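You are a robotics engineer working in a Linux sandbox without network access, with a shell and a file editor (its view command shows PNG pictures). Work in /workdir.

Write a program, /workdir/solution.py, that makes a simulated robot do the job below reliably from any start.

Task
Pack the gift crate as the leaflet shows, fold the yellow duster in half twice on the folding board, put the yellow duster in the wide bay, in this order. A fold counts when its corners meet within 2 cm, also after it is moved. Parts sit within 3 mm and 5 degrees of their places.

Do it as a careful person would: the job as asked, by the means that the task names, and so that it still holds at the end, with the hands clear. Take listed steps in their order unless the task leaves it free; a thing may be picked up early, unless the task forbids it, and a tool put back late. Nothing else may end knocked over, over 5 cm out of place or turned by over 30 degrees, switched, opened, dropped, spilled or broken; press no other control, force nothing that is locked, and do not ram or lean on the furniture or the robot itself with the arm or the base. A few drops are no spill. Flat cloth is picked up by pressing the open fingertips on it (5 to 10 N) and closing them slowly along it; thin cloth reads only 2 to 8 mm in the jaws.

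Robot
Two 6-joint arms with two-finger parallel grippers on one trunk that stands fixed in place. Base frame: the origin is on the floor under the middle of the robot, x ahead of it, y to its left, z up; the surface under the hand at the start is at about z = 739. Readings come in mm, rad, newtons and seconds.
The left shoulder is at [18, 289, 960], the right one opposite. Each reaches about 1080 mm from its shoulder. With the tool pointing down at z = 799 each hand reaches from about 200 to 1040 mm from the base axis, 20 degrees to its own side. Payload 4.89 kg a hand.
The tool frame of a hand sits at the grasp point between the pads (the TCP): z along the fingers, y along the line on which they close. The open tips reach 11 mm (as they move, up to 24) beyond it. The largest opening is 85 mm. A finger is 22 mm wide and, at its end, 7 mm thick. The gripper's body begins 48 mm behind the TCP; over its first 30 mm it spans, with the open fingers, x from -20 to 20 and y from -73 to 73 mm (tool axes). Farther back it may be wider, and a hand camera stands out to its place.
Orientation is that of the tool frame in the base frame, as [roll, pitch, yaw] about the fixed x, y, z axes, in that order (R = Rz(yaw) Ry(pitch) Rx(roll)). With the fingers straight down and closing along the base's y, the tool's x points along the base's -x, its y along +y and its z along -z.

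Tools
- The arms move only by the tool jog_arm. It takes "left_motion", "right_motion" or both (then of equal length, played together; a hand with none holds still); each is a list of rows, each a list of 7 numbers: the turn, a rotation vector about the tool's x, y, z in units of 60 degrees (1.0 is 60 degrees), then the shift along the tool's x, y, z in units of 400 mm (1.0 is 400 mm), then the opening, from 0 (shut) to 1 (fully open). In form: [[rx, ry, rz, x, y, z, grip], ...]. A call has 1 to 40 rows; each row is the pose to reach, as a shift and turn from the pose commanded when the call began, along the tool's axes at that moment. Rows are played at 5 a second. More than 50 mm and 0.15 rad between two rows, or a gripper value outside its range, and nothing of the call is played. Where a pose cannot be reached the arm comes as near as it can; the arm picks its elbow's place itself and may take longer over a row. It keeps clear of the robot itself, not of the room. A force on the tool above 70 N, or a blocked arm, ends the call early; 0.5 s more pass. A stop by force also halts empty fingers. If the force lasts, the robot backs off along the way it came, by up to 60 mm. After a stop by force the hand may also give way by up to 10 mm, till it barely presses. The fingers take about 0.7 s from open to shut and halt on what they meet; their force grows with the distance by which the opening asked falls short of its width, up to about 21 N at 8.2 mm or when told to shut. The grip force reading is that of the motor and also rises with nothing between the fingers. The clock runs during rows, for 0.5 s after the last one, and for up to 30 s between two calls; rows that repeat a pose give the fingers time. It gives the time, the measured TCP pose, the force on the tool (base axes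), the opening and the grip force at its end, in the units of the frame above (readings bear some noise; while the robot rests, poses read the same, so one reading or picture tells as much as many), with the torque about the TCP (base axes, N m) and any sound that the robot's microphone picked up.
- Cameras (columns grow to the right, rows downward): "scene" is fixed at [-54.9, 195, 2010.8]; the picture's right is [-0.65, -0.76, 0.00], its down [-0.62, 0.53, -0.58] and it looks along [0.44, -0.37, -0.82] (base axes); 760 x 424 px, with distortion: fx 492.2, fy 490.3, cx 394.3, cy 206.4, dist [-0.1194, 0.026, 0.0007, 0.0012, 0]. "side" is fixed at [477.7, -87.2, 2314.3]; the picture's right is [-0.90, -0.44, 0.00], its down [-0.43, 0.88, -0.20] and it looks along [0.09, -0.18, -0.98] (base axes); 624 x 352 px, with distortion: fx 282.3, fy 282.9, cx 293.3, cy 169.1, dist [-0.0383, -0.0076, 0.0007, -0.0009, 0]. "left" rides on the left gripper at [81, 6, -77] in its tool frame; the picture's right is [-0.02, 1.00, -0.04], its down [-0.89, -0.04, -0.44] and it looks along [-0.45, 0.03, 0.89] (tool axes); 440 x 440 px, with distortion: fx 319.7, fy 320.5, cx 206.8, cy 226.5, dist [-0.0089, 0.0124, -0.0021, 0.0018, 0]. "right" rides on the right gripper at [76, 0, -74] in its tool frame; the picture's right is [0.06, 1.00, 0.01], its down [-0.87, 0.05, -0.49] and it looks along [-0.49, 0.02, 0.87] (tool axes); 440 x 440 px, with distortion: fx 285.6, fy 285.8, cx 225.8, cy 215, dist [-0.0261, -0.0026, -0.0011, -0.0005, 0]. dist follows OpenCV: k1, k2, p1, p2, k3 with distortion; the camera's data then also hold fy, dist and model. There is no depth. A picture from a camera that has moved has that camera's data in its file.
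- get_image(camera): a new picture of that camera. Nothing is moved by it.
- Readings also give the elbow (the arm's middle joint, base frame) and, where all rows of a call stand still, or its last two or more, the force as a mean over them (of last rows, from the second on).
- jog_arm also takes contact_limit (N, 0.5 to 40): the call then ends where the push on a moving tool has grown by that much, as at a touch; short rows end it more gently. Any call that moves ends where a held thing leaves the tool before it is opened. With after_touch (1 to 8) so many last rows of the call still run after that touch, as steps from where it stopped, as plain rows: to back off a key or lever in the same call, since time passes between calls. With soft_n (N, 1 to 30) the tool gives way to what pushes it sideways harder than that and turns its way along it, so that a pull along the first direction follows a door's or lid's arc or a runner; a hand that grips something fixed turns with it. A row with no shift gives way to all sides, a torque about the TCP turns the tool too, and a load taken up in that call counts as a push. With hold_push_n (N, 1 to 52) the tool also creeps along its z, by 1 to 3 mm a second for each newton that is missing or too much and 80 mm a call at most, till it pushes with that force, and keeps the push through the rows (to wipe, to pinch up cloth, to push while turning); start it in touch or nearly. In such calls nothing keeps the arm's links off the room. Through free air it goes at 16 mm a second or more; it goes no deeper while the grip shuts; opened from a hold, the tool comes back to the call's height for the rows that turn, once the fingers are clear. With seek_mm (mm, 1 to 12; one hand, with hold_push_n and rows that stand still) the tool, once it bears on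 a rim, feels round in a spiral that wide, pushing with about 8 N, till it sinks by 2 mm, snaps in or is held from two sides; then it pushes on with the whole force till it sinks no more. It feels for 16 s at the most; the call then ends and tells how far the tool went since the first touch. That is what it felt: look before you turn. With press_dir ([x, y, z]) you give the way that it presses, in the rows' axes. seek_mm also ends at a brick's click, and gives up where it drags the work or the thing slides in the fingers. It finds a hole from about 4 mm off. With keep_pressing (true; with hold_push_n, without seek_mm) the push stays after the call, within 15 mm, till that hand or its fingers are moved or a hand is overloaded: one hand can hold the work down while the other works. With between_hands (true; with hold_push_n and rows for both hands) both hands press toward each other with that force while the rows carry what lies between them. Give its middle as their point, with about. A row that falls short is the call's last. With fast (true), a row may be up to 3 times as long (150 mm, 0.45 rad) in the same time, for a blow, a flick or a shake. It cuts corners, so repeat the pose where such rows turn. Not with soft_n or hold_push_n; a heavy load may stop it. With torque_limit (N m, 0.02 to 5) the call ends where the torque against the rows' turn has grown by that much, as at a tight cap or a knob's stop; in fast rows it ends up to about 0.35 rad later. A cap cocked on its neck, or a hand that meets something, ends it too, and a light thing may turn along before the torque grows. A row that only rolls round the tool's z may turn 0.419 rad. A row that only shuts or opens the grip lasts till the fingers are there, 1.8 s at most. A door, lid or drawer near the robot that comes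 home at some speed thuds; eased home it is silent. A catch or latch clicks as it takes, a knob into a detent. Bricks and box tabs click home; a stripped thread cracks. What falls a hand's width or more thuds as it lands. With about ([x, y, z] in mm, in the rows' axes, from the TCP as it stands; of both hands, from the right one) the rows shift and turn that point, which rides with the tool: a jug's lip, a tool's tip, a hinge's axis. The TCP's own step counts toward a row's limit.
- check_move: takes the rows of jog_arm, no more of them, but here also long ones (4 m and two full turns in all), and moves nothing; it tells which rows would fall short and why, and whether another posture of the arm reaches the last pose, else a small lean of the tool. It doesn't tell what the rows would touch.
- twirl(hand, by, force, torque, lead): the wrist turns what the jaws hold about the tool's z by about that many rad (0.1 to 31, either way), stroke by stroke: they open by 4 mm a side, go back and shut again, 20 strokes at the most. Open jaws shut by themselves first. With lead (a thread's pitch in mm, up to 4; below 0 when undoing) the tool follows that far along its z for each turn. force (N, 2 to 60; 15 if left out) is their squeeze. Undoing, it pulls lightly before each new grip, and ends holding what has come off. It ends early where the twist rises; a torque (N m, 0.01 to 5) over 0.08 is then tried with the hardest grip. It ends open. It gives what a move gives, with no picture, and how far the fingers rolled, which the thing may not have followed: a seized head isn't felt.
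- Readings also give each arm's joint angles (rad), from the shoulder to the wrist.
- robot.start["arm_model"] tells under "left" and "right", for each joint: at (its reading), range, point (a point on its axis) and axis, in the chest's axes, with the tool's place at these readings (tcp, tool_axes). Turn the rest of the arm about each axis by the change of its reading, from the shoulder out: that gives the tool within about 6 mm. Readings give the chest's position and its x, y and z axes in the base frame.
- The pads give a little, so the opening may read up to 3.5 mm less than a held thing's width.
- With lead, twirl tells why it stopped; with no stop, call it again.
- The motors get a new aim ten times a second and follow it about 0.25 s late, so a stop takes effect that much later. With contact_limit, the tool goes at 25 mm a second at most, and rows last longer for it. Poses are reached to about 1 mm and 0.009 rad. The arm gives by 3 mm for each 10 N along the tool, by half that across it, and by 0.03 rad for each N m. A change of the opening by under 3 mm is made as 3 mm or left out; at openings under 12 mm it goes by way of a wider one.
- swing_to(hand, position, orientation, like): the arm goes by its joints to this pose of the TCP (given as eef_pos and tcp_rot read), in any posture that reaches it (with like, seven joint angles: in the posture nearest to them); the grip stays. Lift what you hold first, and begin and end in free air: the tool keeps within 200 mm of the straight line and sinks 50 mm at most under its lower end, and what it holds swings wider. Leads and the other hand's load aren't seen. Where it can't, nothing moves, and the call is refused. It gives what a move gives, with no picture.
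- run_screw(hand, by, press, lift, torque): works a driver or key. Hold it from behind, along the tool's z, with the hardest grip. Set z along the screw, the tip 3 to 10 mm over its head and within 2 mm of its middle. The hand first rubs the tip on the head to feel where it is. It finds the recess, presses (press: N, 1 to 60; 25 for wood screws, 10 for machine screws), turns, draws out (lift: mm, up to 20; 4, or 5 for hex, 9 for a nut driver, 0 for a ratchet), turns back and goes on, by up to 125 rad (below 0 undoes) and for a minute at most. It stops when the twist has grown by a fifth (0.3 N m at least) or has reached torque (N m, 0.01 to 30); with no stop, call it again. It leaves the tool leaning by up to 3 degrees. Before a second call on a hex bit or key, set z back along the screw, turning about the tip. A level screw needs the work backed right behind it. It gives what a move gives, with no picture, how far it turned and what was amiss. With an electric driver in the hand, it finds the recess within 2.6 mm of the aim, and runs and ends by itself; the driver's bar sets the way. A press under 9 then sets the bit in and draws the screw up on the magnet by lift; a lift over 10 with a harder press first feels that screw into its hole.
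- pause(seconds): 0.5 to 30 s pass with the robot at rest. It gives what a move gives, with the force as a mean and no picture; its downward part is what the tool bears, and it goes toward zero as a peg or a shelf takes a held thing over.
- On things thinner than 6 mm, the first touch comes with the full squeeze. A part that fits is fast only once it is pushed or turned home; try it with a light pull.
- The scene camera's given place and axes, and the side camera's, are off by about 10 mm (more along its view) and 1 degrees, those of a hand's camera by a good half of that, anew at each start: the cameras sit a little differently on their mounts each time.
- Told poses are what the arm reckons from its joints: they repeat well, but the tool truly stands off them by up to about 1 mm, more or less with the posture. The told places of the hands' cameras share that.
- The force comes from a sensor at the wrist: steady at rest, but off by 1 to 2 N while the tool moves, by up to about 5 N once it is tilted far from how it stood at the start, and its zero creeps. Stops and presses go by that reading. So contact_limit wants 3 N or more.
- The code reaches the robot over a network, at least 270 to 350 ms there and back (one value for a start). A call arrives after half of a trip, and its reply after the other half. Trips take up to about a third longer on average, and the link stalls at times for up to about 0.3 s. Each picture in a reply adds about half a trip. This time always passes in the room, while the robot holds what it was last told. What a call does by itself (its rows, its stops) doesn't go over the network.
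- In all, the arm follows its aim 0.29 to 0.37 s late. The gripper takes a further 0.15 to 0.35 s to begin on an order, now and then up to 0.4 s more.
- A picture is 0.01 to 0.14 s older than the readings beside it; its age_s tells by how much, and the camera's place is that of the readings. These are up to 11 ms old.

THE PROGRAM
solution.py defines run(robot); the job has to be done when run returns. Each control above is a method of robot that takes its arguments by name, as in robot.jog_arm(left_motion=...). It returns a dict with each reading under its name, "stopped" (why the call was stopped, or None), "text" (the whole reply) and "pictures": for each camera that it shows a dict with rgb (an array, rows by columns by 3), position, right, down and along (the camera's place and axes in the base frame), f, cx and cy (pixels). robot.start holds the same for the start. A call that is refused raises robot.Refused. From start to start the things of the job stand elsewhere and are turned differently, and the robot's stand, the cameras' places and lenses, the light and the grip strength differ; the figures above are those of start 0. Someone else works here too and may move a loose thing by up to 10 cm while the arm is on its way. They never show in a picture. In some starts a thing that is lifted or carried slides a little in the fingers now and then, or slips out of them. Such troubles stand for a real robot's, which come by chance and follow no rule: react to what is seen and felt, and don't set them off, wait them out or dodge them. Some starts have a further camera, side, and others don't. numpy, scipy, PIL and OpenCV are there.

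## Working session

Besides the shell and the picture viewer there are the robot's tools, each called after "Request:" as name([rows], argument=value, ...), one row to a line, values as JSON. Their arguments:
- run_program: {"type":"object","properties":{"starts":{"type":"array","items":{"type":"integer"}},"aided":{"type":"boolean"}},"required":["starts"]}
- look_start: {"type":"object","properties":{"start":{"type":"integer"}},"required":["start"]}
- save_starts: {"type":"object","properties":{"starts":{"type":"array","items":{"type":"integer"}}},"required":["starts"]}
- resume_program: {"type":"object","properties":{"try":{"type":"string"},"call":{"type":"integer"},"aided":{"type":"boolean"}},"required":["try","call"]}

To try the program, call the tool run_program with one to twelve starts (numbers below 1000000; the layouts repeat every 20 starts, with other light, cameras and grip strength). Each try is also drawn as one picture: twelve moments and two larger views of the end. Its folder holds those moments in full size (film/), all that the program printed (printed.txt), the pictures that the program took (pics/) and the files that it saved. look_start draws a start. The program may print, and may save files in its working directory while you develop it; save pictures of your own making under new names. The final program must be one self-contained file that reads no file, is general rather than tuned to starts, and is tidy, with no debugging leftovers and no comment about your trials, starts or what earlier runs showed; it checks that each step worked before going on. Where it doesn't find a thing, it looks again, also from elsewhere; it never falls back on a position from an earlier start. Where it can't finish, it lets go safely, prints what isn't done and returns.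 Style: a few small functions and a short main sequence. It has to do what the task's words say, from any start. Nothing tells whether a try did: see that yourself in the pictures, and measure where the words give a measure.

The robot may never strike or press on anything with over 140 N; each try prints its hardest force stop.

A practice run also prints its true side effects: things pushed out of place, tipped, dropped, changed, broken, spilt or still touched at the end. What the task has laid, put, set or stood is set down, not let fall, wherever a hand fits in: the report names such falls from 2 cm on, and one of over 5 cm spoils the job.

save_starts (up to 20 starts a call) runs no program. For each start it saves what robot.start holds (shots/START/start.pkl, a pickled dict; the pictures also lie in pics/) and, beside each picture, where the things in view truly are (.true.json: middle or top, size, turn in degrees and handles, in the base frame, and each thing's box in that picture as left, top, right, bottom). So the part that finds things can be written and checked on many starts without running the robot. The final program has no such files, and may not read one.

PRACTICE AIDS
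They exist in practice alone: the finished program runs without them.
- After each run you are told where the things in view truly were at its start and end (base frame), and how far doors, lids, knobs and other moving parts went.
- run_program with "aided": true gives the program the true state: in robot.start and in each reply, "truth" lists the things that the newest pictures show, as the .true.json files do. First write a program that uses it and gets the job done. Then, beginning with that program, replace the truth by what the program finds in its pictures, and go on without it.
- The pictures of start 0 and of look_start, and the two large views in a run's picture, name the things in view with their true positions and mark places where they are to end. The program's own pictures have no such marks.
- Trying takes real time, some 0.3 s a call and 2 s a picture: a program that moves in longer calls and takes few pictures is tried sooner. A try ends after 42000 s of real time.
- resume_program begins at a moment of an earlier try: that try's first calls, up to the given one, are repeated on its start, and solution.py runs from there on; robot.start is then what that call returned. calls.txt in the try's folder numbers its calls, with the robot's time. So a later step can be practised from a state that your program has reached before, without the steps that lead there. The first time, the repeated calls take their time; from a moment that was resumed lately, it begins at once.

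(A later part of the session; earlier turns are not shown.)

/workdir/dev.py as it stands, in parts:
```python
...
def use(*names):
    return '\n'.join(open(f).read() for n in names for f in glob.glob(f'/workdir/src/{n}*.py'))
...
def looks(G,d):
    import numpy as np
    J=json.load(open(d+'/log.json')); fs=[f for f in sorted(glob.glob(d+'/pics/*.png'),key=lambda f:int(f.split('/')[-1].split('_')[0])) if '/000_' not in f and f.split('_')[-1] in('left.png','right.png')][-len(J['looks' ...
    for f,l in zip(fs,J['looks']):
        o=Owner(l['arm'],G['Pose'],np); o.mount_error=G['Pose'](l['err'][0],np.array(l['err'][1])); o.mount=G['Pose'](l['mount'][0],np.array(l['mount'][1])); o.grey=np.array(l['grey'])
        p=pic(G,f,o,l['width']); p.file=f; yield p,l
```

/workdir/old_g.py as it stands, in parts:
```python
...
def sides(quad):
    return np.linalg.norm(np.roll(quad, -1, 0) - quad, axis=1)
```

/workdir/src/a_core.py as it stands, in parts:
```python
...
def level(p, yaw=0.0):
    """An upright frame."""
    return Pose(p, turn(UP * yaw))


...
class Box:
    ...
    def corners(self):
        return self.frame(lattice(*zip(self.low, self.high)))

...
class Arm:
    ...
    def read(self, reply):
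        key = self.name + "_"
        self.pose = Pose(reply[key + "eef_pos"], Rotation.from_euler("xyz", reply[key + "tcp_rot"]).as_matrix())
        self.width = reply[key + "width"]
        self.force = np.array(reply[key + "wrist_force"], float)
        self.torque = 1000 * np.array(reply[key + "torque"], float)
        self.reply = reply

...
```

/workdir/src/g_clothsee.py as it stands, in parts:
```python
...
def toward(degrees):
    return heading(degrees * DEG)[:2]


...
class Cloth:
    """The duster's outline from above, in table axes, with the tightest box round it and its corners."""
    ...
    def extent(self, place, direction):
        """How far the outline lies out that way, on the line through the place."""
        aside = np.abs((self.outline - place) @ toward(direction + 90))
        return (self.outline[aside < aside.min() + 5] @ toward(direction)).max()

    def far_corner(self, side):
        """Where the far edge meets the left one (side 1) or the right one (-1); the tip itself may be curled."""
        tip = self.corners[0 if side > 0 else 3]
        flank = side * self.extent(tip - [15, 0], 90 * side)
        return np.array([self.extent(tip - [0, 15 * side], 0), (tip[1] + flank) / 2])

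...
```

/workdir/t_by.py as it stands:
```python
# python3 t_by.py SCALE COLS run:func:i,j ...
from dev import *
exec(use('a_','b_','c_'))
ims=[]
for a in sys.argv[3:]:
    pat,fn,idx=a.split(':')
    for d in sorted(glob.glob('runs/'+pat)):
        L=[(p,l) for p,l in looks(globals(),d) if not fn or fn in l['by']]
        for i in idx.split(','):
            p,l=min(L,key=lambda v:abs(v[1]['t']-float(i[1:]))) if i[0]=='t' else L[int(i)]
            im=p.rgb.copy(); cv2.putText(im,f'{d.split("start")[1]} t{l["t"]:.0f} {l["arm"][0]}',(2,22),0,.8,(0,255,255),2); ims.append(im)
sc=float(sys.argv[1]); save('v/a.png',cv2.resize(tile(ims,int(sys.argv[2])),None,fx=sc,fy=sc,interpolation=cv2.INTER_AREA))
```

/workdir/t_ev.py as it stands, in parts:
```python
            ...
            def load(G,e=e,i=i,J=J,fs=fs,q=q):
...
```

```bash
cd /workdir && sed -n '/PLACES/,$p' runs/083_start149/notes.txt | grep -v -E '!!|load| c ' | cut -c1-180
```

```text
667 PLACES ((-1.333333333333334), 50) ((20.284853644283483), 80) ((38.156068187398276), -70)
700   see 0.38 [235. 172.] 1.231 7 [176 171 223  74]
718   see 0.57 [262. 224.] 1.162 9 [241 215 253  94]
735   see 0.69 [264. 225.] 1.116 13 [250 212 253 156]
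760   see 0.63 [220. 272.] 1.148 12 [215 237 129 251]
777   see 0.69 [225. 273.] 1.131 13 [218 254 141 256]
807   see 0.89 [273. 269.] 1.05 -1 [256 253 244 256]
807 ROUND [237, 252, 249, 254, 362, 339] [[89, -85, 5], [-148, -73, 16], [-162, 176, 0], [90, 169, 6]]
833   see 0.9 [274. 269.] 1.054 -3 [257 254 244 256]
833 ROUND [239, 252, 250, 255, 363, 340] [[81, -90, 5], [-157, -69, 13], [-160, 181, 0], [91, 165, 6]]
856   see 0.87 [273. 268.] 1.066 10 [258 211 252 263]
872   see 0.89 [273. 268.] 1.082 14 [260 220 240 265]
900   see 0.92 [275. 269.] 1.062 -1 [260 243 248 264]
900 ROUND [237, 259, 256, 257, 368, 344] [[-177, -88, 0], [-164, 149, 9], [92, 165, 5], [80, -94, 6]]
900 FLAT True -204.0 50
918   see 0.9 [276. 264.] 1.066 -1 [257 244 241 259]
918 over [20. 10.] [238, 255, 255, 253, 364, 343] [[-223, -73, -10], [-214, 165, 3], [42, 177, 0], [30, -78, 6]]
933 hold right -44 45 30 56 9
944 took 1.5 [237, 256, 255, 254, 363, 345] [[-224, -72, 22], [-215, 165, 3], [41, 176, 0], [29, -79, 6]]
952 hold left 135 45 0 56 -27
962 took 2.4 [242, 256, 256, 229, 347, 346] [[-199, -75, 36], [-216, 165, 7], [40, 174, 0], [28, -81, 6]]
968 p 0.2 [1.5, 1.5] [244, 256, 218, 210, 338, 321] [[-172, -76, 75], [-165, 169, 68], [42, 175, 0], [27, -81, 6]]
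971 p 0.53 [1.5, 1.5] [253, 256, 187, 177, 320, 305] [[-92, -79, 138], [-87, 174, 131], [48, 175, 0], [26, -81, 6]]
973 p 0.6 [1.5, 1.5] [255, 256, 169, 157, 310, 296] [[-70, -80, 132], [-68, 175, 124], [48, 175, 0], [25, -80, 6]]
975 p 0.8 [1.5, 1.5] [260, 256, 108, 99, 281, 274] [[-23, -82, 93], [-18, 179, 86], [48, 175, 0], [25, -80, 6]]
977 p 0.95 [1.5, 1.5] [264, 255, 60, 57, 268, 264] [[8, -83, 61], [17, 181, 52], [48, 175, 0], [26, -80, 7]]
979 p 1 [1.5, 1.5] [265, 255, 35, 32, 263, 261] [[18, -84, 38], [29, 181, 29], [49, 175, 0], [29, -79, 8]]
979 AIM [([16.8, -53.5], [15.8, -53.5]), ([23.9, 152.1], [23.9, 152.1])]
981 p 1 [1.5, 1.5] [265, 255, 35, 32, 263, 261] [[18, -84, 38], [29, 181, 28], [49, 175, 0], [29, -79, 8]]
987 p 1.09 [15.5, 15.5] [253, 256, 14, 19, 254, 255] [[46, -78, 14], [35, 176, 5], [49, 176, 0], [28, -79, 6]]
990 p 1.05 [15.5, 15.5] [253, 256, 14, 19, 254, 255] [[46, -78, 14], [35, 176, 5], [49, 176, 0], [28, -79, 6]]
998   see 0.49 [136. 269.] 1.058 1 [123 264 130 250]
1006 pat [254, 256, 14, 19, 254, 255] [[47, -78, 12], [36, 177, 5], [49, 176, 0], [28, -79, 6]]
1013 pat [254, 257, 14, 19, 255, 255] [[47, -78, 12], [36, 177, 6], [49, 177, 0], [28, -79, 6]]
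1017   see 0.48 [135. 269.] 1.058 1 [123 264 130 252]
1017 FOLD1 [254, 257, 14, 19, 255, 255] [[47, -78, 12], [36, 177, 6], [49, 177, 0], [28, -79, 6]]
1017 fold2 left 80
1038   see 0.5 [137. 272.] 1.054 50 [123 268 130 248]
1038 turn [252, 255, 14, 20, 253, 254] [[181, 55, 13], [-16, 211, 1], [-7, 222, 0], [170, 39, 6]]
1057   see 0.49 [272. 136.] 1.04 -12 [256 126 268 130]
1057 turn [255, 260, 15, 20, 257, 258] [[111, 115, 12], [-142, 155, 7], [-140, 170, 5], [109, 95, 6]]
1077   see 0.5 [271. 137.] 1.045 -2 [254 125 267 130]
1077 turn [255, 259, 13, 20, 256, 257] [[140, 142, 12], [-115, 138, 7], [-116, 152, 5], [142, 122, 6]]
1095   see 0.49 [273. 136.] 1.042 1 [257 125 268 130]
1095 turn [256, 260, 14, 20, 257, 258] [[108, 147, 12], [-148, 131, 7], [-150, 145, 5], [110, 128, 6]]
1116   see 0.49 [269. 136.] 1.071 2 [245 120 264 131]
1116 over [20.] [253, 257, 15, 20, 253, 256] [[31, 150, 12], [-222, 136, -2], [-222, 149, -9], [34, 131, 6]]
1122 hold left 91 55 15 56 -1
1131 took 2.4 [249, 258, 13, 21, 253, 254] [[30, 150, 12], [-219, 137, 12], [-224, 150, 11], [34, 131, 6]]
1137 p 0.2 [2.0] [205, 222, 15, 20, 216, 210] [[27, 149, 12], [-171, 139, 69], [-183, 149, 68], [30, 130, 6]]
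1140 p 0.53 [2.0] [168, 182, 12, 21, 174, 175] [[27, 149, 12], [-93, 140, 130], [-101, 150, 131], [31, 129, 6]]
1142 p 0.6 [2.0] [149, 164, 12, 21, 155, 157] [[27, 149, 12], [-74, 140, 122], [-80, 151, 125], [31, 129, 6]]
1144 p 0.8 [2.0] [88, 106, 12, 20, 96, 96] [[28, 149, 12], [-27, 142, 82], [-32, 151, 88], [31, 129, 6]]
1146 p 0.95 [2.0] [45, 62, 11, 20, 51, 53] [[28, 149, 12], [5, 143, 51], [2, 153, 56], [31, 129, 6]]
1148 p 1 [2.0] [18, 36, 11, 20, 20, 28] [[28, 149, 12], [16, 143, 25], [16, 155, 28], [31, 129, 6]]
1148 AIM [([8.9, 96.6], [5.9, 96.6])]
1150 p 1 [2.0] [19, 38, 12, 20, 22, 29] [[28, 149, 12], [15, 143, 26], [14, 154, 29], [31, 129, 6]]
1153 p 1.09 [16.0] [12, 31, 14, 20, 15, 20] [[29, 149, 12], [17, 143, 10], [16, 154, 19], [31, 129, 6]]
1156 p 1.05 [16.0] [12, 31, 14, 20, 15, 20] [[29, 149, 12], [17, 143, 10], [16, 154, 19], [31, 129, 6]]
1161   see 0.26 [135. 142.] 1.089 4 [127 134 125 130]
1169 pat [12, 31, 12, 20, 15, 20] [[29, 149, 12], [17, 143, 10], [16, 154, 17], [31, 129, 6]]
1173   see 0.26 [136. 142.] 1.09 4 [127 134 125 130]
1173 FOLD2 [12, 31, 12, 20, 15, 20] [[29, 149, 12], [17, 143, 10], [16, 154, 17], [31, 129, 6]]
1194   see 0.26 [137. 140.] 1.092 0 [129 130 122 130]
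1206 hold right -76 25 0 40 84
1216 took 13.2 [15, 33, 13, 20, 18, 21] [[-98, -14, 12], [-112, -19, 10], [-115, -7, 15], [-96, -33, 6]]
1252 BAY 1.22
1252 END [17, 39, 15, 21, 26, 23] [[-118, -217, 12], [-116, -234, 11], [-130, -240, 16], [-97, -220, 6]]
```

```bash
cd /workdir && python3 t_by.py 1 3 '083_start149:see_duster:t833,t900,t998' '083_start176:see_duster:t785,t913,t992'
```

```text
(no output)
```

View /workdir/v/a.png

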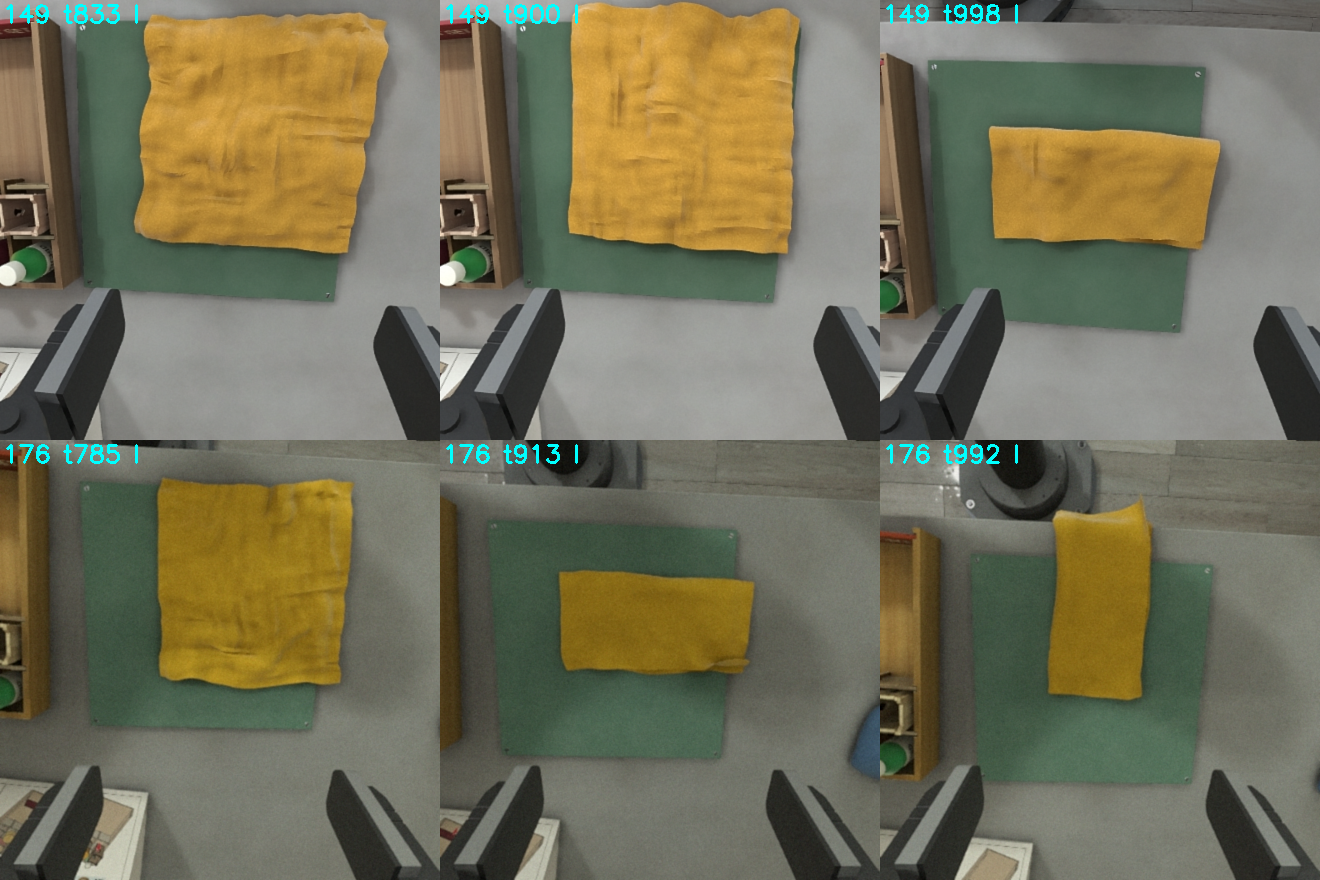

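```bash
cd /workdir && cat > t_ear.py <<'E'
import sys,glob,re,ast,numpy as np
def C(l): return np.array(ast.literal_eval(l[l.rindex('[['):]))
for r in sys.argv[1:]:
  for d in sorted(glob.glob(f'runs/{r}_start*')):
    L=open(d+'/notes.txt').read().split('\n'); o=''
    for tag in('FOLD1','FOLD2'):
        i=[i for i,l in enumerate(L) if tag in l]
        if not i: continue
        a=C([l for l in L[:i[0]] if ' p 1.05' in l][-1]); b=C(L[i[0]])
        for k in range(4):
            h=a[k,2]-5*(abs(a[k,:2]).max()<160)
            if h>=8: o+=f' {tag} c{k} y{a[k,1]} h{h} d{(b[k]-a[k]).tolist()}'
    if o: print(d[5:],o)
E
python3 t_ear.py 072 073 076 077 079 081 083
```

```text
072_start36  FOLD2 c2 y71 h8 d[1, 0, -1]
072_start39  FOLD1 c1 y-100 h11 d[1, -1, -4]
072_start41  FOLD1 c2 y176 h8 d[1, 2, -3]
072_start44  FOLD1 c0 y193 h8 d[0, 0, 0] FOLD2 c1 y80 h10 d[0, 1, -1]
072_start45  FOLD1 c1 y-111 h14 d[6, -3, -4]
072_start50  FOLD1 c1 y-105 h8 d[1, -2, -5]
072_start62  FOLD1 c1 y-144 h13 d[1, -4, -4] FOLD2 c2 y137 h10 d[0, 1, -1] FOLD2 c3 y136 h10 d[1, 1, -1]
072_start73  FOLD1 c0 y-142 h8 d[2, 0, -1]
073_start54  FOLD1 c0 y-114 h10 d[1, -2, -2] FOLD2 c2 y150 h9 d[0, 1, 0]
073_start56  FOLD1 c0 y-67 h12 d[1, -1, -1]
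073_start65  FOLD1 c0 y161 h12 d[1, -1, -2] FOLD2 c1 y143 h10 d[0, 0, 0]
073_start69  FOLD1 c0 y190 h12 d[0, 1, -1]
073_start82  FOLD1 c1 y-153 h13 d[1, -1, -5] FOLD2 c2 y137 h9 d[0, 2, -1] FOLD2 c3 y135 h9 d[0, 1, -1]
076_start120  FOLD1 c1 y-110 h12 d[1, -1, -4] FOLD2 c2 y86 h9 d[1, 1, -1] FOLD2 c3 y85 h9 d[2, 2, 0]
076_start122  FOLD1 c0 y122 h11 d[4, 1, -1] FOLD1 c3 y-137 h10 d[3, -1, 0] FOLD2 c1 y137 h14 d[2, 2, -2]
076_start123  FOLD1 c1 y-94 h11 d[1, 0, -5]
076_start125  FOLD1 c1 y-122 h16 d[3, -2, -5] FOLD1 c2 y124 h29 d[14, 6, -8] FOLD2 c3 y153 h10 d[0, 1, -1]
076_start132  FOLD1 c0 y-140 h12 d[0, -1, -1] FOLD2 c0 y141 h9 d[0, 0, -2] FOLD2 c1 y133 h8 d[1, 1, -2] FOLD2 c2 y135 h9 d[1, 1, -1]
076_start133  FOLD1 c1 y-138 h11 d[2, 0, -4]
076_start138  FOLD1 c2 y195 h21 d[8, 3, -8]
077_start140  FOLD1 c1 y-104 h14 d[2, -2, -5] FOLD2 c2 y87 h8 d[0, 1, 0] FOLD2 c3 y85 h8 d[1, 1, 0]
077_start142  FOLD1 c0 y106 h8 d[1, 2, -2] FOLD2 c1 y140 h13 d[2, 2, 0]
077_start144  FOLD1 c0 y185 h11 d[1, 0, -1] FOLD2 c1 y75 h8 d[0, 0, 0]
077_start146  FOLD1 c0 y161 h11 d[1, 1, 0] FOLD2 c1 y66 h9 d[0, 0, 0]
077_start148  FOLD1 c3 y161 h24 d[7, 6, -4] FOLD2 c0 y155 h14 d[2, 2, -1]
077_start149  FOLD1 c0 y173 h18 d[0, 2, -6]
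079_start149  FOLD1 c0 y171 h17 d[0, 2, -6]
079_start164  FOLD2 c1 y68 h8 d[1, 0, -1] FOLD2 c2 y74 h11 d[1, 1, -1]
079_start165  FOLD1 c0 y-130 h9 d[0, -1, -1]
079_start168  FOLD1 c1 y-96 h8 d[1, 0, -2] FOLD2 c1 y163 h11 d[0, 0, -1]
081_start149  FOLD1 c0 y-79 h10 d[1, -1, -2] FOLD2 c0 y146 h8 d[0, 0, 0]
081_start162  FOLD1 c0 y-133 h17 d[5, -3, -6] FOLD1 c1 y126 h8 d[1, 1, -1]
081_start172  FOLD2 c3 y143 h8 d[0, 1, 0]
081_start176  FOLD2 c2 y68 h8 d[0, 0, 0] FOLD2 c3 y68 h13 d[0, 1, -1]
081_start177  FOLD1 c2 y160 h17 d[5, 3, -6]
081_start178  FOLD1 c0 y176 h13 d[0, 1, -1] FOLD2 c1 y51 h11 d[2, 2, 0]
081_start188  FOLD1 c0 y-95 h8 d[0, -1, -1] FOLD2 c0 y162 h10 d[2, 1, 0] FOLD2 c2 y167 h10 d[2, 1, 0]
083_start149  FOLD1 c0 y-78 h9 d[1, 0, -2] FOLD2 c2 y154 h14 d[0, 0, -2]
083_start176  FOLD1 c2 y181 h22 d[9, 6, -6]
083_start180  FOLD1 c0 y-118 h9 d[1, -2, -2] FOLD1 c1 y-119 h8 d[1, -2, 0]
083_start182  FOLD2 c2 y141 h10 d[0, 2, -2] FOLD2 c3 y139 h10 d[1, 3, -1]
083_start183  FOLD1 c0 y-119 h10 d[2, -1, -3]
083_start185  FOLD1 c0 y-116 h15 d[2, -2, -3] FOLD1 c1 y136 h13 d[2, 2, -2] FOLD2 c2 y157 h8 d[1, 1, 0]
```

```bash
cd /workdir && for d in runs/077* runs/079* runs/081* runs/083*; do echo ${d#runs/} $(grep -E ' p 0.53 | c ' $d/notes.txt | sed -E 's/^[0-9]+ p 0.53 (\[[^]]*\]).*/\1/; s/^[0-9]+ c ([0-9.]+).*/\1/' | uniq | head -5); done | sed 's/_start/_/' | paste - - | column -t -s$'\t'; tail -3 runs/079_start149/notes.txt | cut -c1-200; ls -d runs/079*
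```

```text
1403 PUT BACK
1418   see 0.24 [112. 135.] 1.102 3 [104 121 108 128]
1418 CRASH [('run', 2257), ('put_away', 2110), ('take_packet', 2092)] Failed('the folded duster does not stay in the jaws')
runs/079_start141
runs/079_start143
runs/079_start147
runs/079_start149
runs/079_start156
runs/079_start160
runs/079_start162
runs/079_start164
runs/079_start165
runs/079_start166
runs/079_start168
runs/079_start170bash: column: command not found
```

```bash
cd /workdir; cat dev.py; cat > t_len.py <<'E'
from dev import *
import re,ast,pickle
exec(use('a_','b_','c_','d_','e_','g_'))
def C(l): return np.array(ast.literal_eval(l[l.rindex('[['):]),float)
rows=[]
for r in sys.argv[1:]:
  for d in sorted(glob.glob(f'runs/{r}_start*')):
    L=open(d+'/notes.txt').read().split('\n')
    P=[(p,l) for p,l in looks(globals(),d) if 'see_duster' in l['by']]
    def cloth(i):
        t=float(L[i].split()[0]); p,l=[v for v in P if v[1]['t']<=t+.6][-1]
        return Cloth(p,level(l['table'][:3],l['table'][3]))
    last=lambda w,i:max(k for k in range(i) if w in L[k])
    for tag in('FOLD1','FOLD2'):
        i=[i for i,l in enumerate(L) if tag in l]
        if not i: continue
        i=i[0]; fl=last('FLAT',i); front=float(L[fl].split()[3]); size=np.sqrt(cloth(fl).area)-2
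        ia=fl if tag=='FOLD1' else last(' turn ',i); A=cloth(ia); io=last(' over ',i); B=cloth(io)
        c0=C(L[io]); c1=C(L[i]); ch=C(L[last(' p 1 ',i)]); aim=ast.literal_eval(L[last('AIM',i)].split('AIM ')[1])
        near=sorted(np.argsort(c0[:,0])[:2],key=lambda k:c0[k,1])
        for n,side in enumerate((-1,1) if tag=='FOLD1' else (1,)):
            ks=[near[n]] if tag=='FOLD1' else near
            fx=B.far_corner(side)[0]; tipA=A.corners[1 if side>0 else 2]
            l1=A.sides[0 if side>0 else 2]
            inset=34 if tag=='FOLD1' else 54
            l2=A.extent(tipA-side*inset*toward(A.yaw+90),A.yaw)+A.extent(tipA-side*inset*toward(A.yaw+90),A.yaw+180)
            tr=np.mean([np.hypot(front-c0[k,0],min(c0[k,2],0)) for k in ks])
            seen=front+B.extent(B.corners[1 if side>0 else 2]-[0,side*inset],180)
            rows.append((d[5:],tag,side,size,l1,l2,front-fx+size,front-fx+l1,front-fx+l2,seen,tr,c1[ks,0].mean()-aim[n][1][0],np.hypot(ch[ks,0].mean()-aim[n][1][0],ch[ks,2].mean()-21)))
pickle.dump(rows,open('cal/len.pkl','wb'))
E
time python3 t_len.py 079 081 083; cat > t_len2.py <<'E'
import pickle,numpy as np
np.set_printoptions(precision=2,suppress=True,linewidth=200)
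R=pickle.load(open('cal/len.pkl','rb'))
for key in(('FOLD1',-1),('FOLD1',1),('FOLD2',1)):
    X=np.array([r[3:] for r in R if r[1:3]==key]); print(key,len(X),'size l1 l2 o o1 o2 seen true land jut'); print(X.mean(0)); print(X.std(0))
    for j in(7,8,9): print(' corr',np.array([np.corrcoef(X[:,i],X[:,j])[0,1] for i in range(3,10)]))
    print(' resid true',np.array([np.std(X[:,7]-X[:,i]) for i in (3,4,5,6)]),'slope land',np.array([np.polyfit(X[:,i],X[:,8],1)[0] for i in (3,4,5,6,7)]))
E
python3 t_len2.py
```

```text
import glob,json,pickle,sys,time
from tools import loadd,save,tile,get,grid
def use(*names):
    return '\n'.join(open(f).read() for n in names for f in glob.glob(f'/workdir/src/{n}*.py'))
class Owner:
    load=[]
    def __init__(s,name,Pose,np): s.name=name; s.mount_error=Pose(np.zeros(3))
def surveys():
    return {int(d.split('start')[1].split('/')[0]):d.rsplit('/',1)[0] for d in sorted(glob.glob('/workdir/runs/*/survey.json'))}
def survey(s,G,calibrated=True):
    import numpy as np,os
    d=surveys()[s]; J=json.load(open(d+'/survey.json'))
    class Rb: start=pickle.load(open(f'/workdir/shots/{s}/start.pkl','rb'))
    arms={n:G['Arm'](Rb,n) for n in('left','right')}
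    fs=[f for f in sorted(glob.glob(d+'/pics/*.png')) if '/000_' not in f]; pics=[]
    for f,tag in zip(fs,J['log']):
        n=f.split('_')[-1][:-4]; p=pic(G,f,arms[n]); p.tag=tag; p.arm=n; p.file=f; pics.append(p)
    c=f'/workdir/cal/{s}.pkl'
    if calibrated and os.path.exists(c):
        for n,(p,R) in pickle.load(open(c,'rb')).items(): arms[n].mount_error=G['Pose'](p,R)
    T=J['truth']; b=get(T,'folding')[0]
    return arms,pics,T,G['level'](np.add(b['top'],[0,0,-5]),np.radians(b['yaw']+90))
def pic(G,f,arm,width=85):
    d=loadd(f); arm.width=width; arm.pose=G['Picture'](d).told@arm.mount.inverse()
    return G['Picture'](d,arm)
def draw(p,segs,sc=2,col=(0,255,255),im=None):
    import cv2,numpy as np
    if im is None:
        im=cv2.resize(p.rgb,None,fx=sc,fy=sc,interpolation=cv2.INTER_CUBIC)
        cv2.drawContours(im,cv2.findContours(cv2.resize(p.clear,None,fx=sc,fy=sc).astype('u1'),1,1)[0],-1,(255,0,255),1)
    if len(segs):
        for a,b in ((p.pixels(np.array(segs))+.5)*sc-.5): cv2.line(im,tuple((a*16).astype(int)),tuple((b*16).astype(int)),col,1,cv2.LINE_AA,4)
    return im
def clothim(G,p,table,c=None,marks=(),half=200,txt=''):
    import cv2,numpy as np
    t,ok=p.sample(table(G['sheet'](np.arange(half,-half,-1),np.arange(half,-half,-1),8))); im=np.exp(t)-12; im=np.uint8(np.clip(im*235/np.percentile(im[...,0],98),0,255))
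    f=lambda q:(int(half-q[1]),int(half-q[0]))
    if c is not None:
        cv2.polylines(im,[np.array([f(q) for q in c.outline])],True,(0,255,255))
        for q in c.corners: cv2.circle(im,f(q),6,(0,0,255),2)
    for k,q in enumerate(marks): cv2.circle(im,f(q),3,(255,0,0),-1); cv2.putText(im,str(k),(f(q)[0]+5,f(q)[1]),0,.5,(255,0,0))
    cv2.putText(im,txt,(2,16),0,.6,(255,255,255),2)
    return im
def looks(G,d):
    import numpy as np
    J=json.load(open(d+'/log.json')); fs=[f for f in sorted(glob.glob(d+'/pics/*.png'),key=lambda f:int(f.split('/')[-1].split('_')[0])) if '/000_' not in f and f.split('_')[-1] in('left.png','right.png')][-len(J['looks']):]
    for f,l in zip(fs,J['looks']):
        o=Owner(l['arm'],G['Pose'],np); o.mount_error=G['Pose'](l['err'][0],np.array(l['err'][1])); o.mount=G['Pose'](l['mount'][0],np.array(l['mount'][1])); o.grey=np.array(l['grey'])
        p=pic(G,f,o,l['width']); p.file=f; yield p,l
('FOLD1', -1) 34 size l1 l2 o o1 o2 seen true land jut
[261.28 257.64 265.95  20.03  16.39  24.69  15.45  17.88  15.32  12.34]
[2.62 4.77 3.87 3.92 4.47 4.28 3.39 4.65 4.78 4.09]
 corr [0.57 0.51 0.56 0.38 1.   0.41 0.62]
 corr [0.03 0.22 0.37 0.52 0.41 1.   0.61]
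 corr [0.07 0.35 0.31 0.37 0.62 0.61 1.  ]
 resid true [4.04 4.53 4.22 4.59] slope land [0.03 0.24 0.41 0.74 0.42]
('FOLD1', 1) 34 size l1 l2 o o1 o2 seen true land jut
[261.28 261.41 269.91  15.96  16.09  24.58  17.93  15.27  17.94  12.34]
[2.62 3.5  2.52 3.6  4.99 4.34 3.   5.48 4.31 4.47]
 corr [0.65 0.74 0.8  0.42 1.   0.01 0.66]
 corr [0.13 0.04 0.1  0.05 0.01 1.   0.55]
 corr [0.42 0.43 0.44 0.39 0.66 0.55 1.  ]
 resid true [4.18 3.8  3.31 5.03] slope land [0.16 0.03 0.1  0.08 0.  ]
('FOLD2', 1) 33 size l1 l2 o o1 o2 seen true land jut
[261.51 262.7  267.41  17.18  18.38  23.08  19.44  19.59  18.04  13.57]
[2.3  3.65 2.05 3.85 3.51 2.82 2.76 2.93 3.83 2.79]
 corr [0.75 0.57 0.56 0.04 1.   0.34 0.53]
 corr [-0.14  0.01 -0.09  0.33  0.34  1.    0.85]
 corr [0.03 0.24 0.13 0.14 0.53 0.85 1.  ]
 resid true [2.56 3.04 2.69 3.94] slope land [-0.14  0.01 -0.13  0.46  0.45]
real	0m42.007s
user	0m39.931s
sys	0m0.986s
```

```bash
cd /workdir && python3 - <<'E'
s=open('t_len.py').read()
s=s.replace("l1=A.sides[0 if side>0 else 2]","ch=np.bincount(((A.points[A.mask]-A.centre)@toward(A.yaw+90)/4+100).astype(int))/4; l1=np.median(ch[ch>0])")
open('t_len.py','w').write(s)
E
python3 t_len.py 079 081 083; python3 t_len2.py; cat src/a_core.py
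```

```text
('FOLD1', -1) 34 size l1 l2 o o1 o2 seen true land jut
[261.28 257.64 265.95  20.03  16.39  24.69  15.45  17.88  15.32  12.34]
[2.62 4.77 3.87 3.92 4.47 4.28 3.39 4.65 4.78 4.09]
 corr [0.57 0.51 0.56 0.38 1.   0.41 0.62]
 corr [0.03 0.22 0.37 0.52 0.41 1.   0.61]
 corr [0.07 0.35 0.31 0.37 0.62 0.61 1.  ]
 resid true [4.04 4.53 4.22 4.59] slope land [0.03 0.24 0.41 0.74 0.42]
('FOLD1', 1) 34 size l1 l2 o o1 o2 seen true land jut
[261.28 261.41 269.91  15.96  16.09  24.58  17.93  15.27  17.94  12.34]
[2.62 3.5  2.52 3.6  4.99 4.34 3.   5.48 4.31 4.47]
 corr [0.65 0.74 0.8  0.42 1.   0.01 0.66]
 corr [0.13 0.04 0.1  0.05 0.01 1.   0.55]
 corr [0.42 0.43 0.44 0.39 0.66 0.55 1.  ]
 resid true [4.18 3.8  3.31 5.03] slope land [0.16 0.03 0.1  0.08 0.  ]
('FOLD2', 1) 33 size l1 l2 o o1 o2 seen true land jut
[261.51 262.7  267.41  17.18  18.38  23.08  19.44  19.59  18.04  13.57]
[2.3  3.65 2.05 3.85 3.51 2.82 2.76 2.93 3.83 2.79]
 corr [0.75 0.57 0.56 0.04 1.   0.34 0.53]
 corr [-0.14  0.01 -0.09  0.33  0.34  1.    0.85]
 corr [0.03 0.24 0.13 0.14 0.53 0.85 1.  ]
 resid true [2.56 3.04 2.69 3.94] slope land [-0.14  0.01 -0.13  0.46  0.45]
"""Pack the gift crate by its leaflet, fold the yellow duster twice and lay it in the wide bay.

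Lengths are in mm and angles in rad, in the robot's base frame unless a name says otherwise.
"""
import contextlib
import copy
import itertools
from collections import namedtuple

import cv2
import numpy as np
from scipy import ndimage
from scipy.optimize import least_squares
from scipy.spatial.distance import cdist
from scipy.spatial.transform import Rotation

UP = np.array([0.0, 0.0, 1.0])
DEG = np.pi / 180
FULL_OPENING = 85.0
SLOW, BRISK = 45.0, 80.0  # mm a row


class Failed(Exception):
    """A step could not be done."""


def first(items):
    return items[0]


# ---------------------------------------------------------------- geometry

def unit(v):
    return v / np.maximum(np.linalg.norm(v, axis=-1, keepdims=True), 1e-9)


def wrap(angle, period=2 * np.pi):
    return (angle + period / 2) % period - period / 2


def heading(angle):
    return np.array([np.cos(angle), np.sin(angle), 0.0])


def bearing(v):
    return np.arctan2(v[1], v[0])


def turn(vector):
    return cv2.Rodrigues(np.asarray(vector, float))[0]


def turn_vector(matrix):
    return Rotation.from_matrix(matrix).as_rotvec()


class Pose:
    """A frame: calling it takes points from its own axes into its parent's."""

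    def __init__(self, p, R=None):
        self.p = np.array(p, float)
        self.R = np.eye(3) if R is None else R

    def __call__(self, points):
        return np.asarray(points, float) @ self.R.T + self.p

    def __matmul__(self, other):
        return Pose(self(other.p), self.R @ other.R)

    def __add__(self, shift):
        return Pose(self.p + shift, self.R)

    def local(self, points):
        return (np.asarray(points, float) - self.p) @ self.R

    def inverse(self):
        return Pose(-self.p @ self.R, self.R.T)

    @property
    def yaw(self):
        return bearing(self.R[:, 0])


def level(p, yaw=0.0):
    """An upright frame."""
    return Pose(p, turn(UP * yaw))


def tool(p, yaw=0.0, pitch=0.0):
    """Fingers down with the camera behind them as seen along yaw; pitch tips them forward."""
    return Pose(p, turn(UP * yaw) @ turn([0, -pitch, 0]) @ np.diag([-1.0, 1.0, -1.0]))


def tip_reach(opening):
    """How far the fingertips stand beyond the TCP."""
    return np.interp(opening, [0, 17, 34, 51, 68, 85], [23.8, 23.8, 22.7, 20.4, 16.4, 10.5])


def lattice(xs, ys, zs):
    return np.array(list(itertools.product(xs, ys, zs)), float)


def sheet(xs, ys, z=0.0):
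    """A level grid of points, indexed by x and then y."""
    return np.stack(np.meshgrid(xs, ys, [z], indexing="ij"), -1)[:, :, 0].astype(float)


def beads(corners):
    """Points at most 35 mm apart along a polyline."""
    return np.concatenate([np.linspace(a, b, 2 + int(np.linalg.norm(b - a) / 35)) for a, b in zip(corners, corners[1:])])


def finger_blocks(opening):
    """The corners of convex blocks that make up the two fingers, in tool axes."""
    inner, tip = opening / 2, tip_reach(opening)
    levels = [(11, inner, inner + 7, tip), (11, inner, inner + 10, tip - 20), (11, inner, inner + 14, tip - 37),
              (19, inner, inner + 30, tip - 45), (20, 0, max(inner + 30, 62), -80)]
    return [np.vstack([lattice([-x, 0, x], [side * y0, side * y1], [z]) for x, y0, y1, z in pair])
            for side in (1, -1) for pair in zip(levels, levels[1:])]


PALM = lattice([-32, 32], [-40, 40], [-80, -66])
CAMERA_AND_PLUG = np.vstack([lattice([60, 85, 112], [-25, 0, 25], [-105, -68]), lattice([-58], [-20, 20], [-72])])


def hand_points(opening):
    """Points all over the outside of the hand, in tool axes."""
    blocks = finger_blocks(opening)
    return np.vstack(blocks + [(block[:6] + block[6:]) / 2 for block in blocks] + [PALM, CAMERA_AND_PLUG])


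def beyond(a, b):
    """The signed distance from a corner, given those from its two faces."""
    return np.hypot(np.maximum(a, 0), np.maximum(b, 0)) + np.minimum(np.maximum(a, b), 0)


class Box:
    """An obstacle between two corners, given in a frame; its upright edges may be rounded."""

    def __init__(self, frame, low, high, radius=0.0):
        self.frame, self.low, self.high, self.radius = frame, np.array(low, float), np.array(high, float), radius

    def distance(self, points):
        q = self.frame.local(points)
        x, y, z = np.moveaxis(np.maximum(self.low - q, q - self.high), -1, 0)
        return beyond(beyond(x + self.radius, y + self.radius) - self.radius, z)

    def corners(self):
        return self.frame(lattice(*zip(self.low, self.high)))

    def hides(self, points, eye):
        q = self.frame.local(points)
        ray = self.frame.local(eye) - q + 1e-9
        a, b = (self.low + 0.3 - q) / ray, (self.high - 0.3 - q) / ray
        return np.maximum(np.minimum(a, b).max(-1), 0) < np.minimum(np.maximum(a, b).min(-1), 1)


# ---------------------------------------------------------------- cameras

class Picture:
    """A picture and its camera. The owner's mount_error corrects the camera's told place."""

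    def __init__(self, data, owner=None):
        self.rgb = np.ascontiguousarray(data["rgb"], np.uint8)
        u, _, vt = np.linalg.svd(np.array([data["right"], data["down"], data["along"]], float).T)
        self.told = Pose(data["position"], u @ vt)
        self.owner = owner
        self.focal = np.array([data["f"], data.get("fy", data["f"])], float)
        self.centre = np.array([data["cx"], data["cy"]], float)
        self.dist = np.array(data.get("dist", np.zeros(5)), float)
        self.tone = np.log(cv2.GaussianBlur(self.rgb.astype(np.float32), (0, 0), 0.6) + 12)
        self.clear = np.pad(np.ones(np.subtract(self.rgb.shape[:2], 6), np.float32), 3)
        for block in finger_blocks(owner.width + 4) + [PALM] + owner.load if owner else []:
            self.hide(owner.pose(block), margin=9)

    @property
    def pose(self):
        return self.told @ self.owner.mount_error if self.owner else self.told

    def pixels(self, points):
        q = self.pose.local(points)
        depth = np.maximum(q[..., 2], 1e-3)
        x, y = np.clip(q[..., 0] / depth, -1.4, 1.4), np.clip(q[..., 1] / depth, -1.4, 1.4)
        k1, k2, p1, p2, k3 = self.dist
        r = x * x + y * y
        gain = 1 + r * (k1 + r * (k2 + r * k3))
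        bent = [x * gain + 2 * p1 * x * y + p2 * (r + 2 * x * x),
                y * gain + 2 * p2 * x * y + p1 * (r + 2 * y * y)]
        return np.stack(bent, -1) * self.focal + self.centre

    def hide(self, corners, margin=3):
        """Leave out the part of the picture that a convex body covers."""
        hull = cv2.convexHull(self.pixels(corners).round().astype(np.int32))
        cv2.fillConvexPoly(self.clear, hull, 0)
        cv2.polylines(self.clear, [hull], True, 0, 2 * margin)

    def sights(self, pixels):
        """Lines of sight through pixels, in the camera's axes."""
        bent = (np.asarray(pixels, float).reshape(-1, 1, 2) - self.centre) / self.focal
        flat = cv2.undistortPoints(bent, np.eye(3), self.dist).reshape(-1, 2)
        return unit(np.column_stack([flat, np.ones(len(flat))]))

    def on_level(self, pixels, z):
        pose = self.pose
        rays = self.sights(pixels) @ pose.R.T
        return pose.p + rays * (z - pose.p[2]) / np.minimum(rays[:, 2:], -1e-3)

    def at(self, pixels):
        """Log colours at a grid of pixels, and which of them are in clear view."""
        pixels = pixels.astype(np.float32)
        return (cv2.remap(self.tone, pixels, None, cv2.INTER_LINEAR, borderMode=cv2.BORDER_REPLICATE),
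                cv2.remap(self.clear, pixels, None, cv2.INTER_NEAREST) > 0)

    def sample(self, points):
        return self.at(self.pixels(points))


# ---------------------------------------------------------------- arms

class Arm:
    UPPER, FORE, SIDESTEP, WRIST, HAND = 426.0, 392.0, 134.0, 100.0, 242.0

    def __init__(self, robot, name):
        self.robot, self.name = robot, name
        self.side = 1 if name == "left" else -1
        start = robot.start
        self.base = np.add(start["chest position"], start["arm_model"][name]["point"][0])
        self.rest = tool(self.base + [300, self.side * 60, 100])
        self.read(start)
        self.opening = min(self.width, FULL_OPENING)
        self.mount_error = Pose(np.zeros(3))
        self.grey = np.zeros(3)
        self.load = []  # convex blocks of what it holds, in tool axes
        self.picture = Picture(start["pictures"][name], self)
        self.mount = self.pose.inverse() @ self.picture.told

    def read(self, reply):
        key = self.name + "_"
        self.pose = Pose(reply[key + "eef_pos"], Rotation.from_euler("xyz", reply[key + "tcp_rot"]).as_matrix())
        self.width = reply[key + "width"]
        self.force = np.array(reply[key + "wrist_force"], float)
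        self.torque = 1000 * np.array(reply[key + "torque"], float)
        self.reply = reply

    def look(self):
        self.picture = Picture(self.robot.get_image(camera=self.name)["pictures"][self.name], self)
        return self.picture

    def posture(self, pose):
        """For a tool pose: the corners of the arm from the elbow on, its stretch and the hand's roll."""
        wrist = pose([0, 0, -self.HAND])
        out = wrist - self.base
        swing = bearing(out) + self.side * np.arcsin(min(1.0, self.SIDESTEP / np.hypot(*out[:2])))
        left = heading(swing + np.pi / 2)
        ahead = unit(np.cross(pose.R[:, 2], left))
        knuckle = wrist - self.WRIST * ahead
        end = knuckle + self.side * self.SIDESTEP * left
        stretch = np.linalg.norm(end - self.base)
        along = (stretch ** 2 + self.UPPER ** 2 - self.FORE ** 2) / (2 * stretch)
        line = (end - self.base) / stretch
        elbow = self.base + along * line + np.sqrt(max(self.UPPER ** 2 - along ** 2, 0)) * np.cross(line, left)
        roll = np.arctan2(-ahead @ pose.R[:, 1], -ahead @ pose.R[:, 0])
        corners = [elbow, end, end + self.side * 15 * left, knuckle, knuckle - 15 * ahead, wrist,
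                   pose([0, 0, -self.HAND - 15]), pose([0, 0, -115])]
        return np.array(corners), stretch, roll

    def reaches(self, pose, slack=0):
        _, stretch, roll = self.posture(pose)
        return 160 < stretch < 800 + 8 * slack and abs(roll) < 2.92 + 0.08 * slack

    def spheres(self, pose):
        """Centres of spheres of 45 mm radius that cover the arm from the elbow to the gripper's body."""
        return beads(self.posture(pose)[0])

    def shoulder(self, pose):
        """Points along the middle of the shoulder and the upper arm, which stands out to the inner side."""
        elbow, end, outside = self.posture(pose)[0][:3]
        inward = 138 * unit(end - outside)
        return beads([self.base - 160 * UP, self.base, self.base + inward, elbow + inward])

    def coordinates(self, pose):
        """Place, lean and yaw, with the yaw counted the way the wrist can roll."""
        axis = np.cross(-UP, pose.R[:, 2])
        lean = unit(axis) * np.arctan2(np.linalg.norm(axis), -pose.R[2, 2])
        yaw = bearing(-(turn(-lean) @ pose.R)[:, 0])
        near = bearing(pose.p - self.base) + self.posture(pose)[2]
        return np.r_[pose.p, lean[:2], near + wrap(yaw - near)]

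    def steps(self, start, goal, step):
        """How many rows the way takes, at so many mm a row."""
        way = self.coordinates(goal) - self.coordinates(start)
        swing = 0.115 if step <= SLOW else 0.3
        return max(1, int(np.ceil(max(np.linalg.norm(way[:3]) / step, np.linalg.norm(way[3:]) / swing))))

    def line(self, start, goal, count):
        way = np.linspace(self.coordinates(start), self.coordinates(goal), count + 1)[1:]
        return [Pose(c[:3], turn([c[3], c[4], 0]) @ tool(c[:3], c[5]).R) for c in way]

    def rows(self, poses, openings):
        steps = [self.pose.inverse() @ pose for pose in poses]
        return [[*map(float, turn_vector(s.R) / (60 * DEG)), *map(float, s.p / 400), float(w / FULL_OPENING)]
                for s, w in zip(steps, openings)]

    def play(self, poses, opening=None, **options):
        return play({self: poses}, opening, **options)

    def move(self, *goals, **options):
        return move({self: goals}, **options)

    def viewpoint(self, target, distance, yaw, slant):
        """The tool pose that shows the target clear of the fingers, seen at a slant from the vertical."""
        sight = self.mount.R @ unit(np.array([0, -0.18, 1]))
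        pose = tool(target, yaw, slant - np.arctan2(-sight[0], sight[2]))
        return pose + -pose.R @ (self.mount.p + distance * sight)


def can_follow(paths):
    """Whether one arm or both keep clear of the rest of the robot as they run through their poses in turn."""
    total, done, rows = sum(map(len, paths.values())), 0, {}
    for arm, poses in paths.items():
        with_waits = [arm.pose] * done + poses + poses[-1:] * (total - done - len(poses))
        rows[arm.name + "_motion"] = arm.rows(with_waits, [arm.opening] * total)[-40:]
        done += len(poses)
    return "fall short" not in arm.robot.check_move(**rows)["text"]


def play(paths, opening=None, **options):
    """Run one arm or both through their poses. Returns why they stopped early, or None."""
    total, done = len(next(iter(paths.values()))), 0
    openings = {arm: np.broadcast_to(arm.opening if opening is None else opening, total) for arm in paths}
    while done < total:
        end = done + 1
        while end < min(total, done + 40) and all(np.trace(arm.pose.R.T @ paths[arm][end].R) > -0.6 for arm in paths):
            end += 1
        rows = {arm.name + "_motion": arm.rows(paths[arm][done:end], openings[arm][done:end]) for arm in paths}
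        reply = next(iter(paths)).robot.jog_arm(**rows, **options)
        for arm, poses in paths.items():
            arm.read(reply)
            arm.opening = openings[arm][end - 1]
        if reply["stopped"]:
            return reply["stopped"]
        if any(np.linalg.norm(arm.pose.p - poses[end - 1].p) > 12 for arm, poses in paths.items()):
            return "the arm fell short"
        done = end
    return None


def move(goals, opening=None, step=SLOW, **options):
    """Move one arm or both, in step, along straight lines through their goals."""
    paths = {arm: [arm.pose] for arm in goals}
    for stage in zip(*goals.values()):
        count = max(arm.steps(paths[arm][-1], goal, step) for arm, goal in zip(goals, stage))
        for arm, goal in zip(goals, stage):
            paths[arm] += arm.line(paths[arm][-1], goal, count)
    if step > SLOW:
        options["fast"] = True
    return play({arm: poses[1:] for arm, poses in paths.items()}, opening, **options)Traceback (most recent call last):
  File "/workdir/t_len.py", line 29, in <module>
    rows.append((d[5:],tag,side,size,l1,l2,front-fx+size,front-fx+l1,front-fx+l2,seen,tr,c1[ks,0].mean()-aim[n][1][0],np.hypot(ch[ks,0].mean()-aim[n][1][0],ch[ks,2].mean()-21)))
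                                                                                                                               ~~^^^^^^
IndexError: too many indices for array: array is 1-dimensional, but 2 were indexed
```

```bash
cd /workdir && sed -i 's/ch=np.bincount/cq=np.bincount/; s/np.median(ch\[ch>0\])/np.median(cq[cq>0])/' t_len.py && python3 t_len.py 079 081 083; python3 t_len2.py | grep -v corr
```

```text
('FOLD1', -1) 34 size l1 l2 o o1 o2 seen true land jut
[261.28 267.37 265.95  20.03  26.11  24.69  15.45  17.88  15.32  12.34]
[2.62 2.07 3.87 3.92 4.14 4.28 3.39 4.65 4.78 4.09]
 resid true [4.04 4.08 4.22 4.59] slope land [0.03 0.15 0.41 0.74 0.42]
('FOLD1', 1) 34 size l1 l2 o o1 o2 seen true land jut
[261.28 267.37 269.91  15.96  22.05  24.58  17.93  15.27  17.94  12.34]
[2.62 2.07 2.52 3.6  4.13 4.34 3.   5.48 4.31 4.47]
 resid true [4.18 3.89 3.31 5.03] slope land [0.16 0.07 0.1  0.08 0.  ]
('FOLD2', 1) 33 size l1 l2 o o1 o2 seen true land jut
[261.51 267.96 267.41  17.18  23.63  23.08  19.44  19.59  18.04  13.57]
[2.3  1.64 2.05 3.85 2.82 2.82 2.76 2.93 3.83 2.79]
 resid true [2.56 2.34 2.69 3.94] slope land [-0.14 -0.15 -0.13  0.46  0.45]
```

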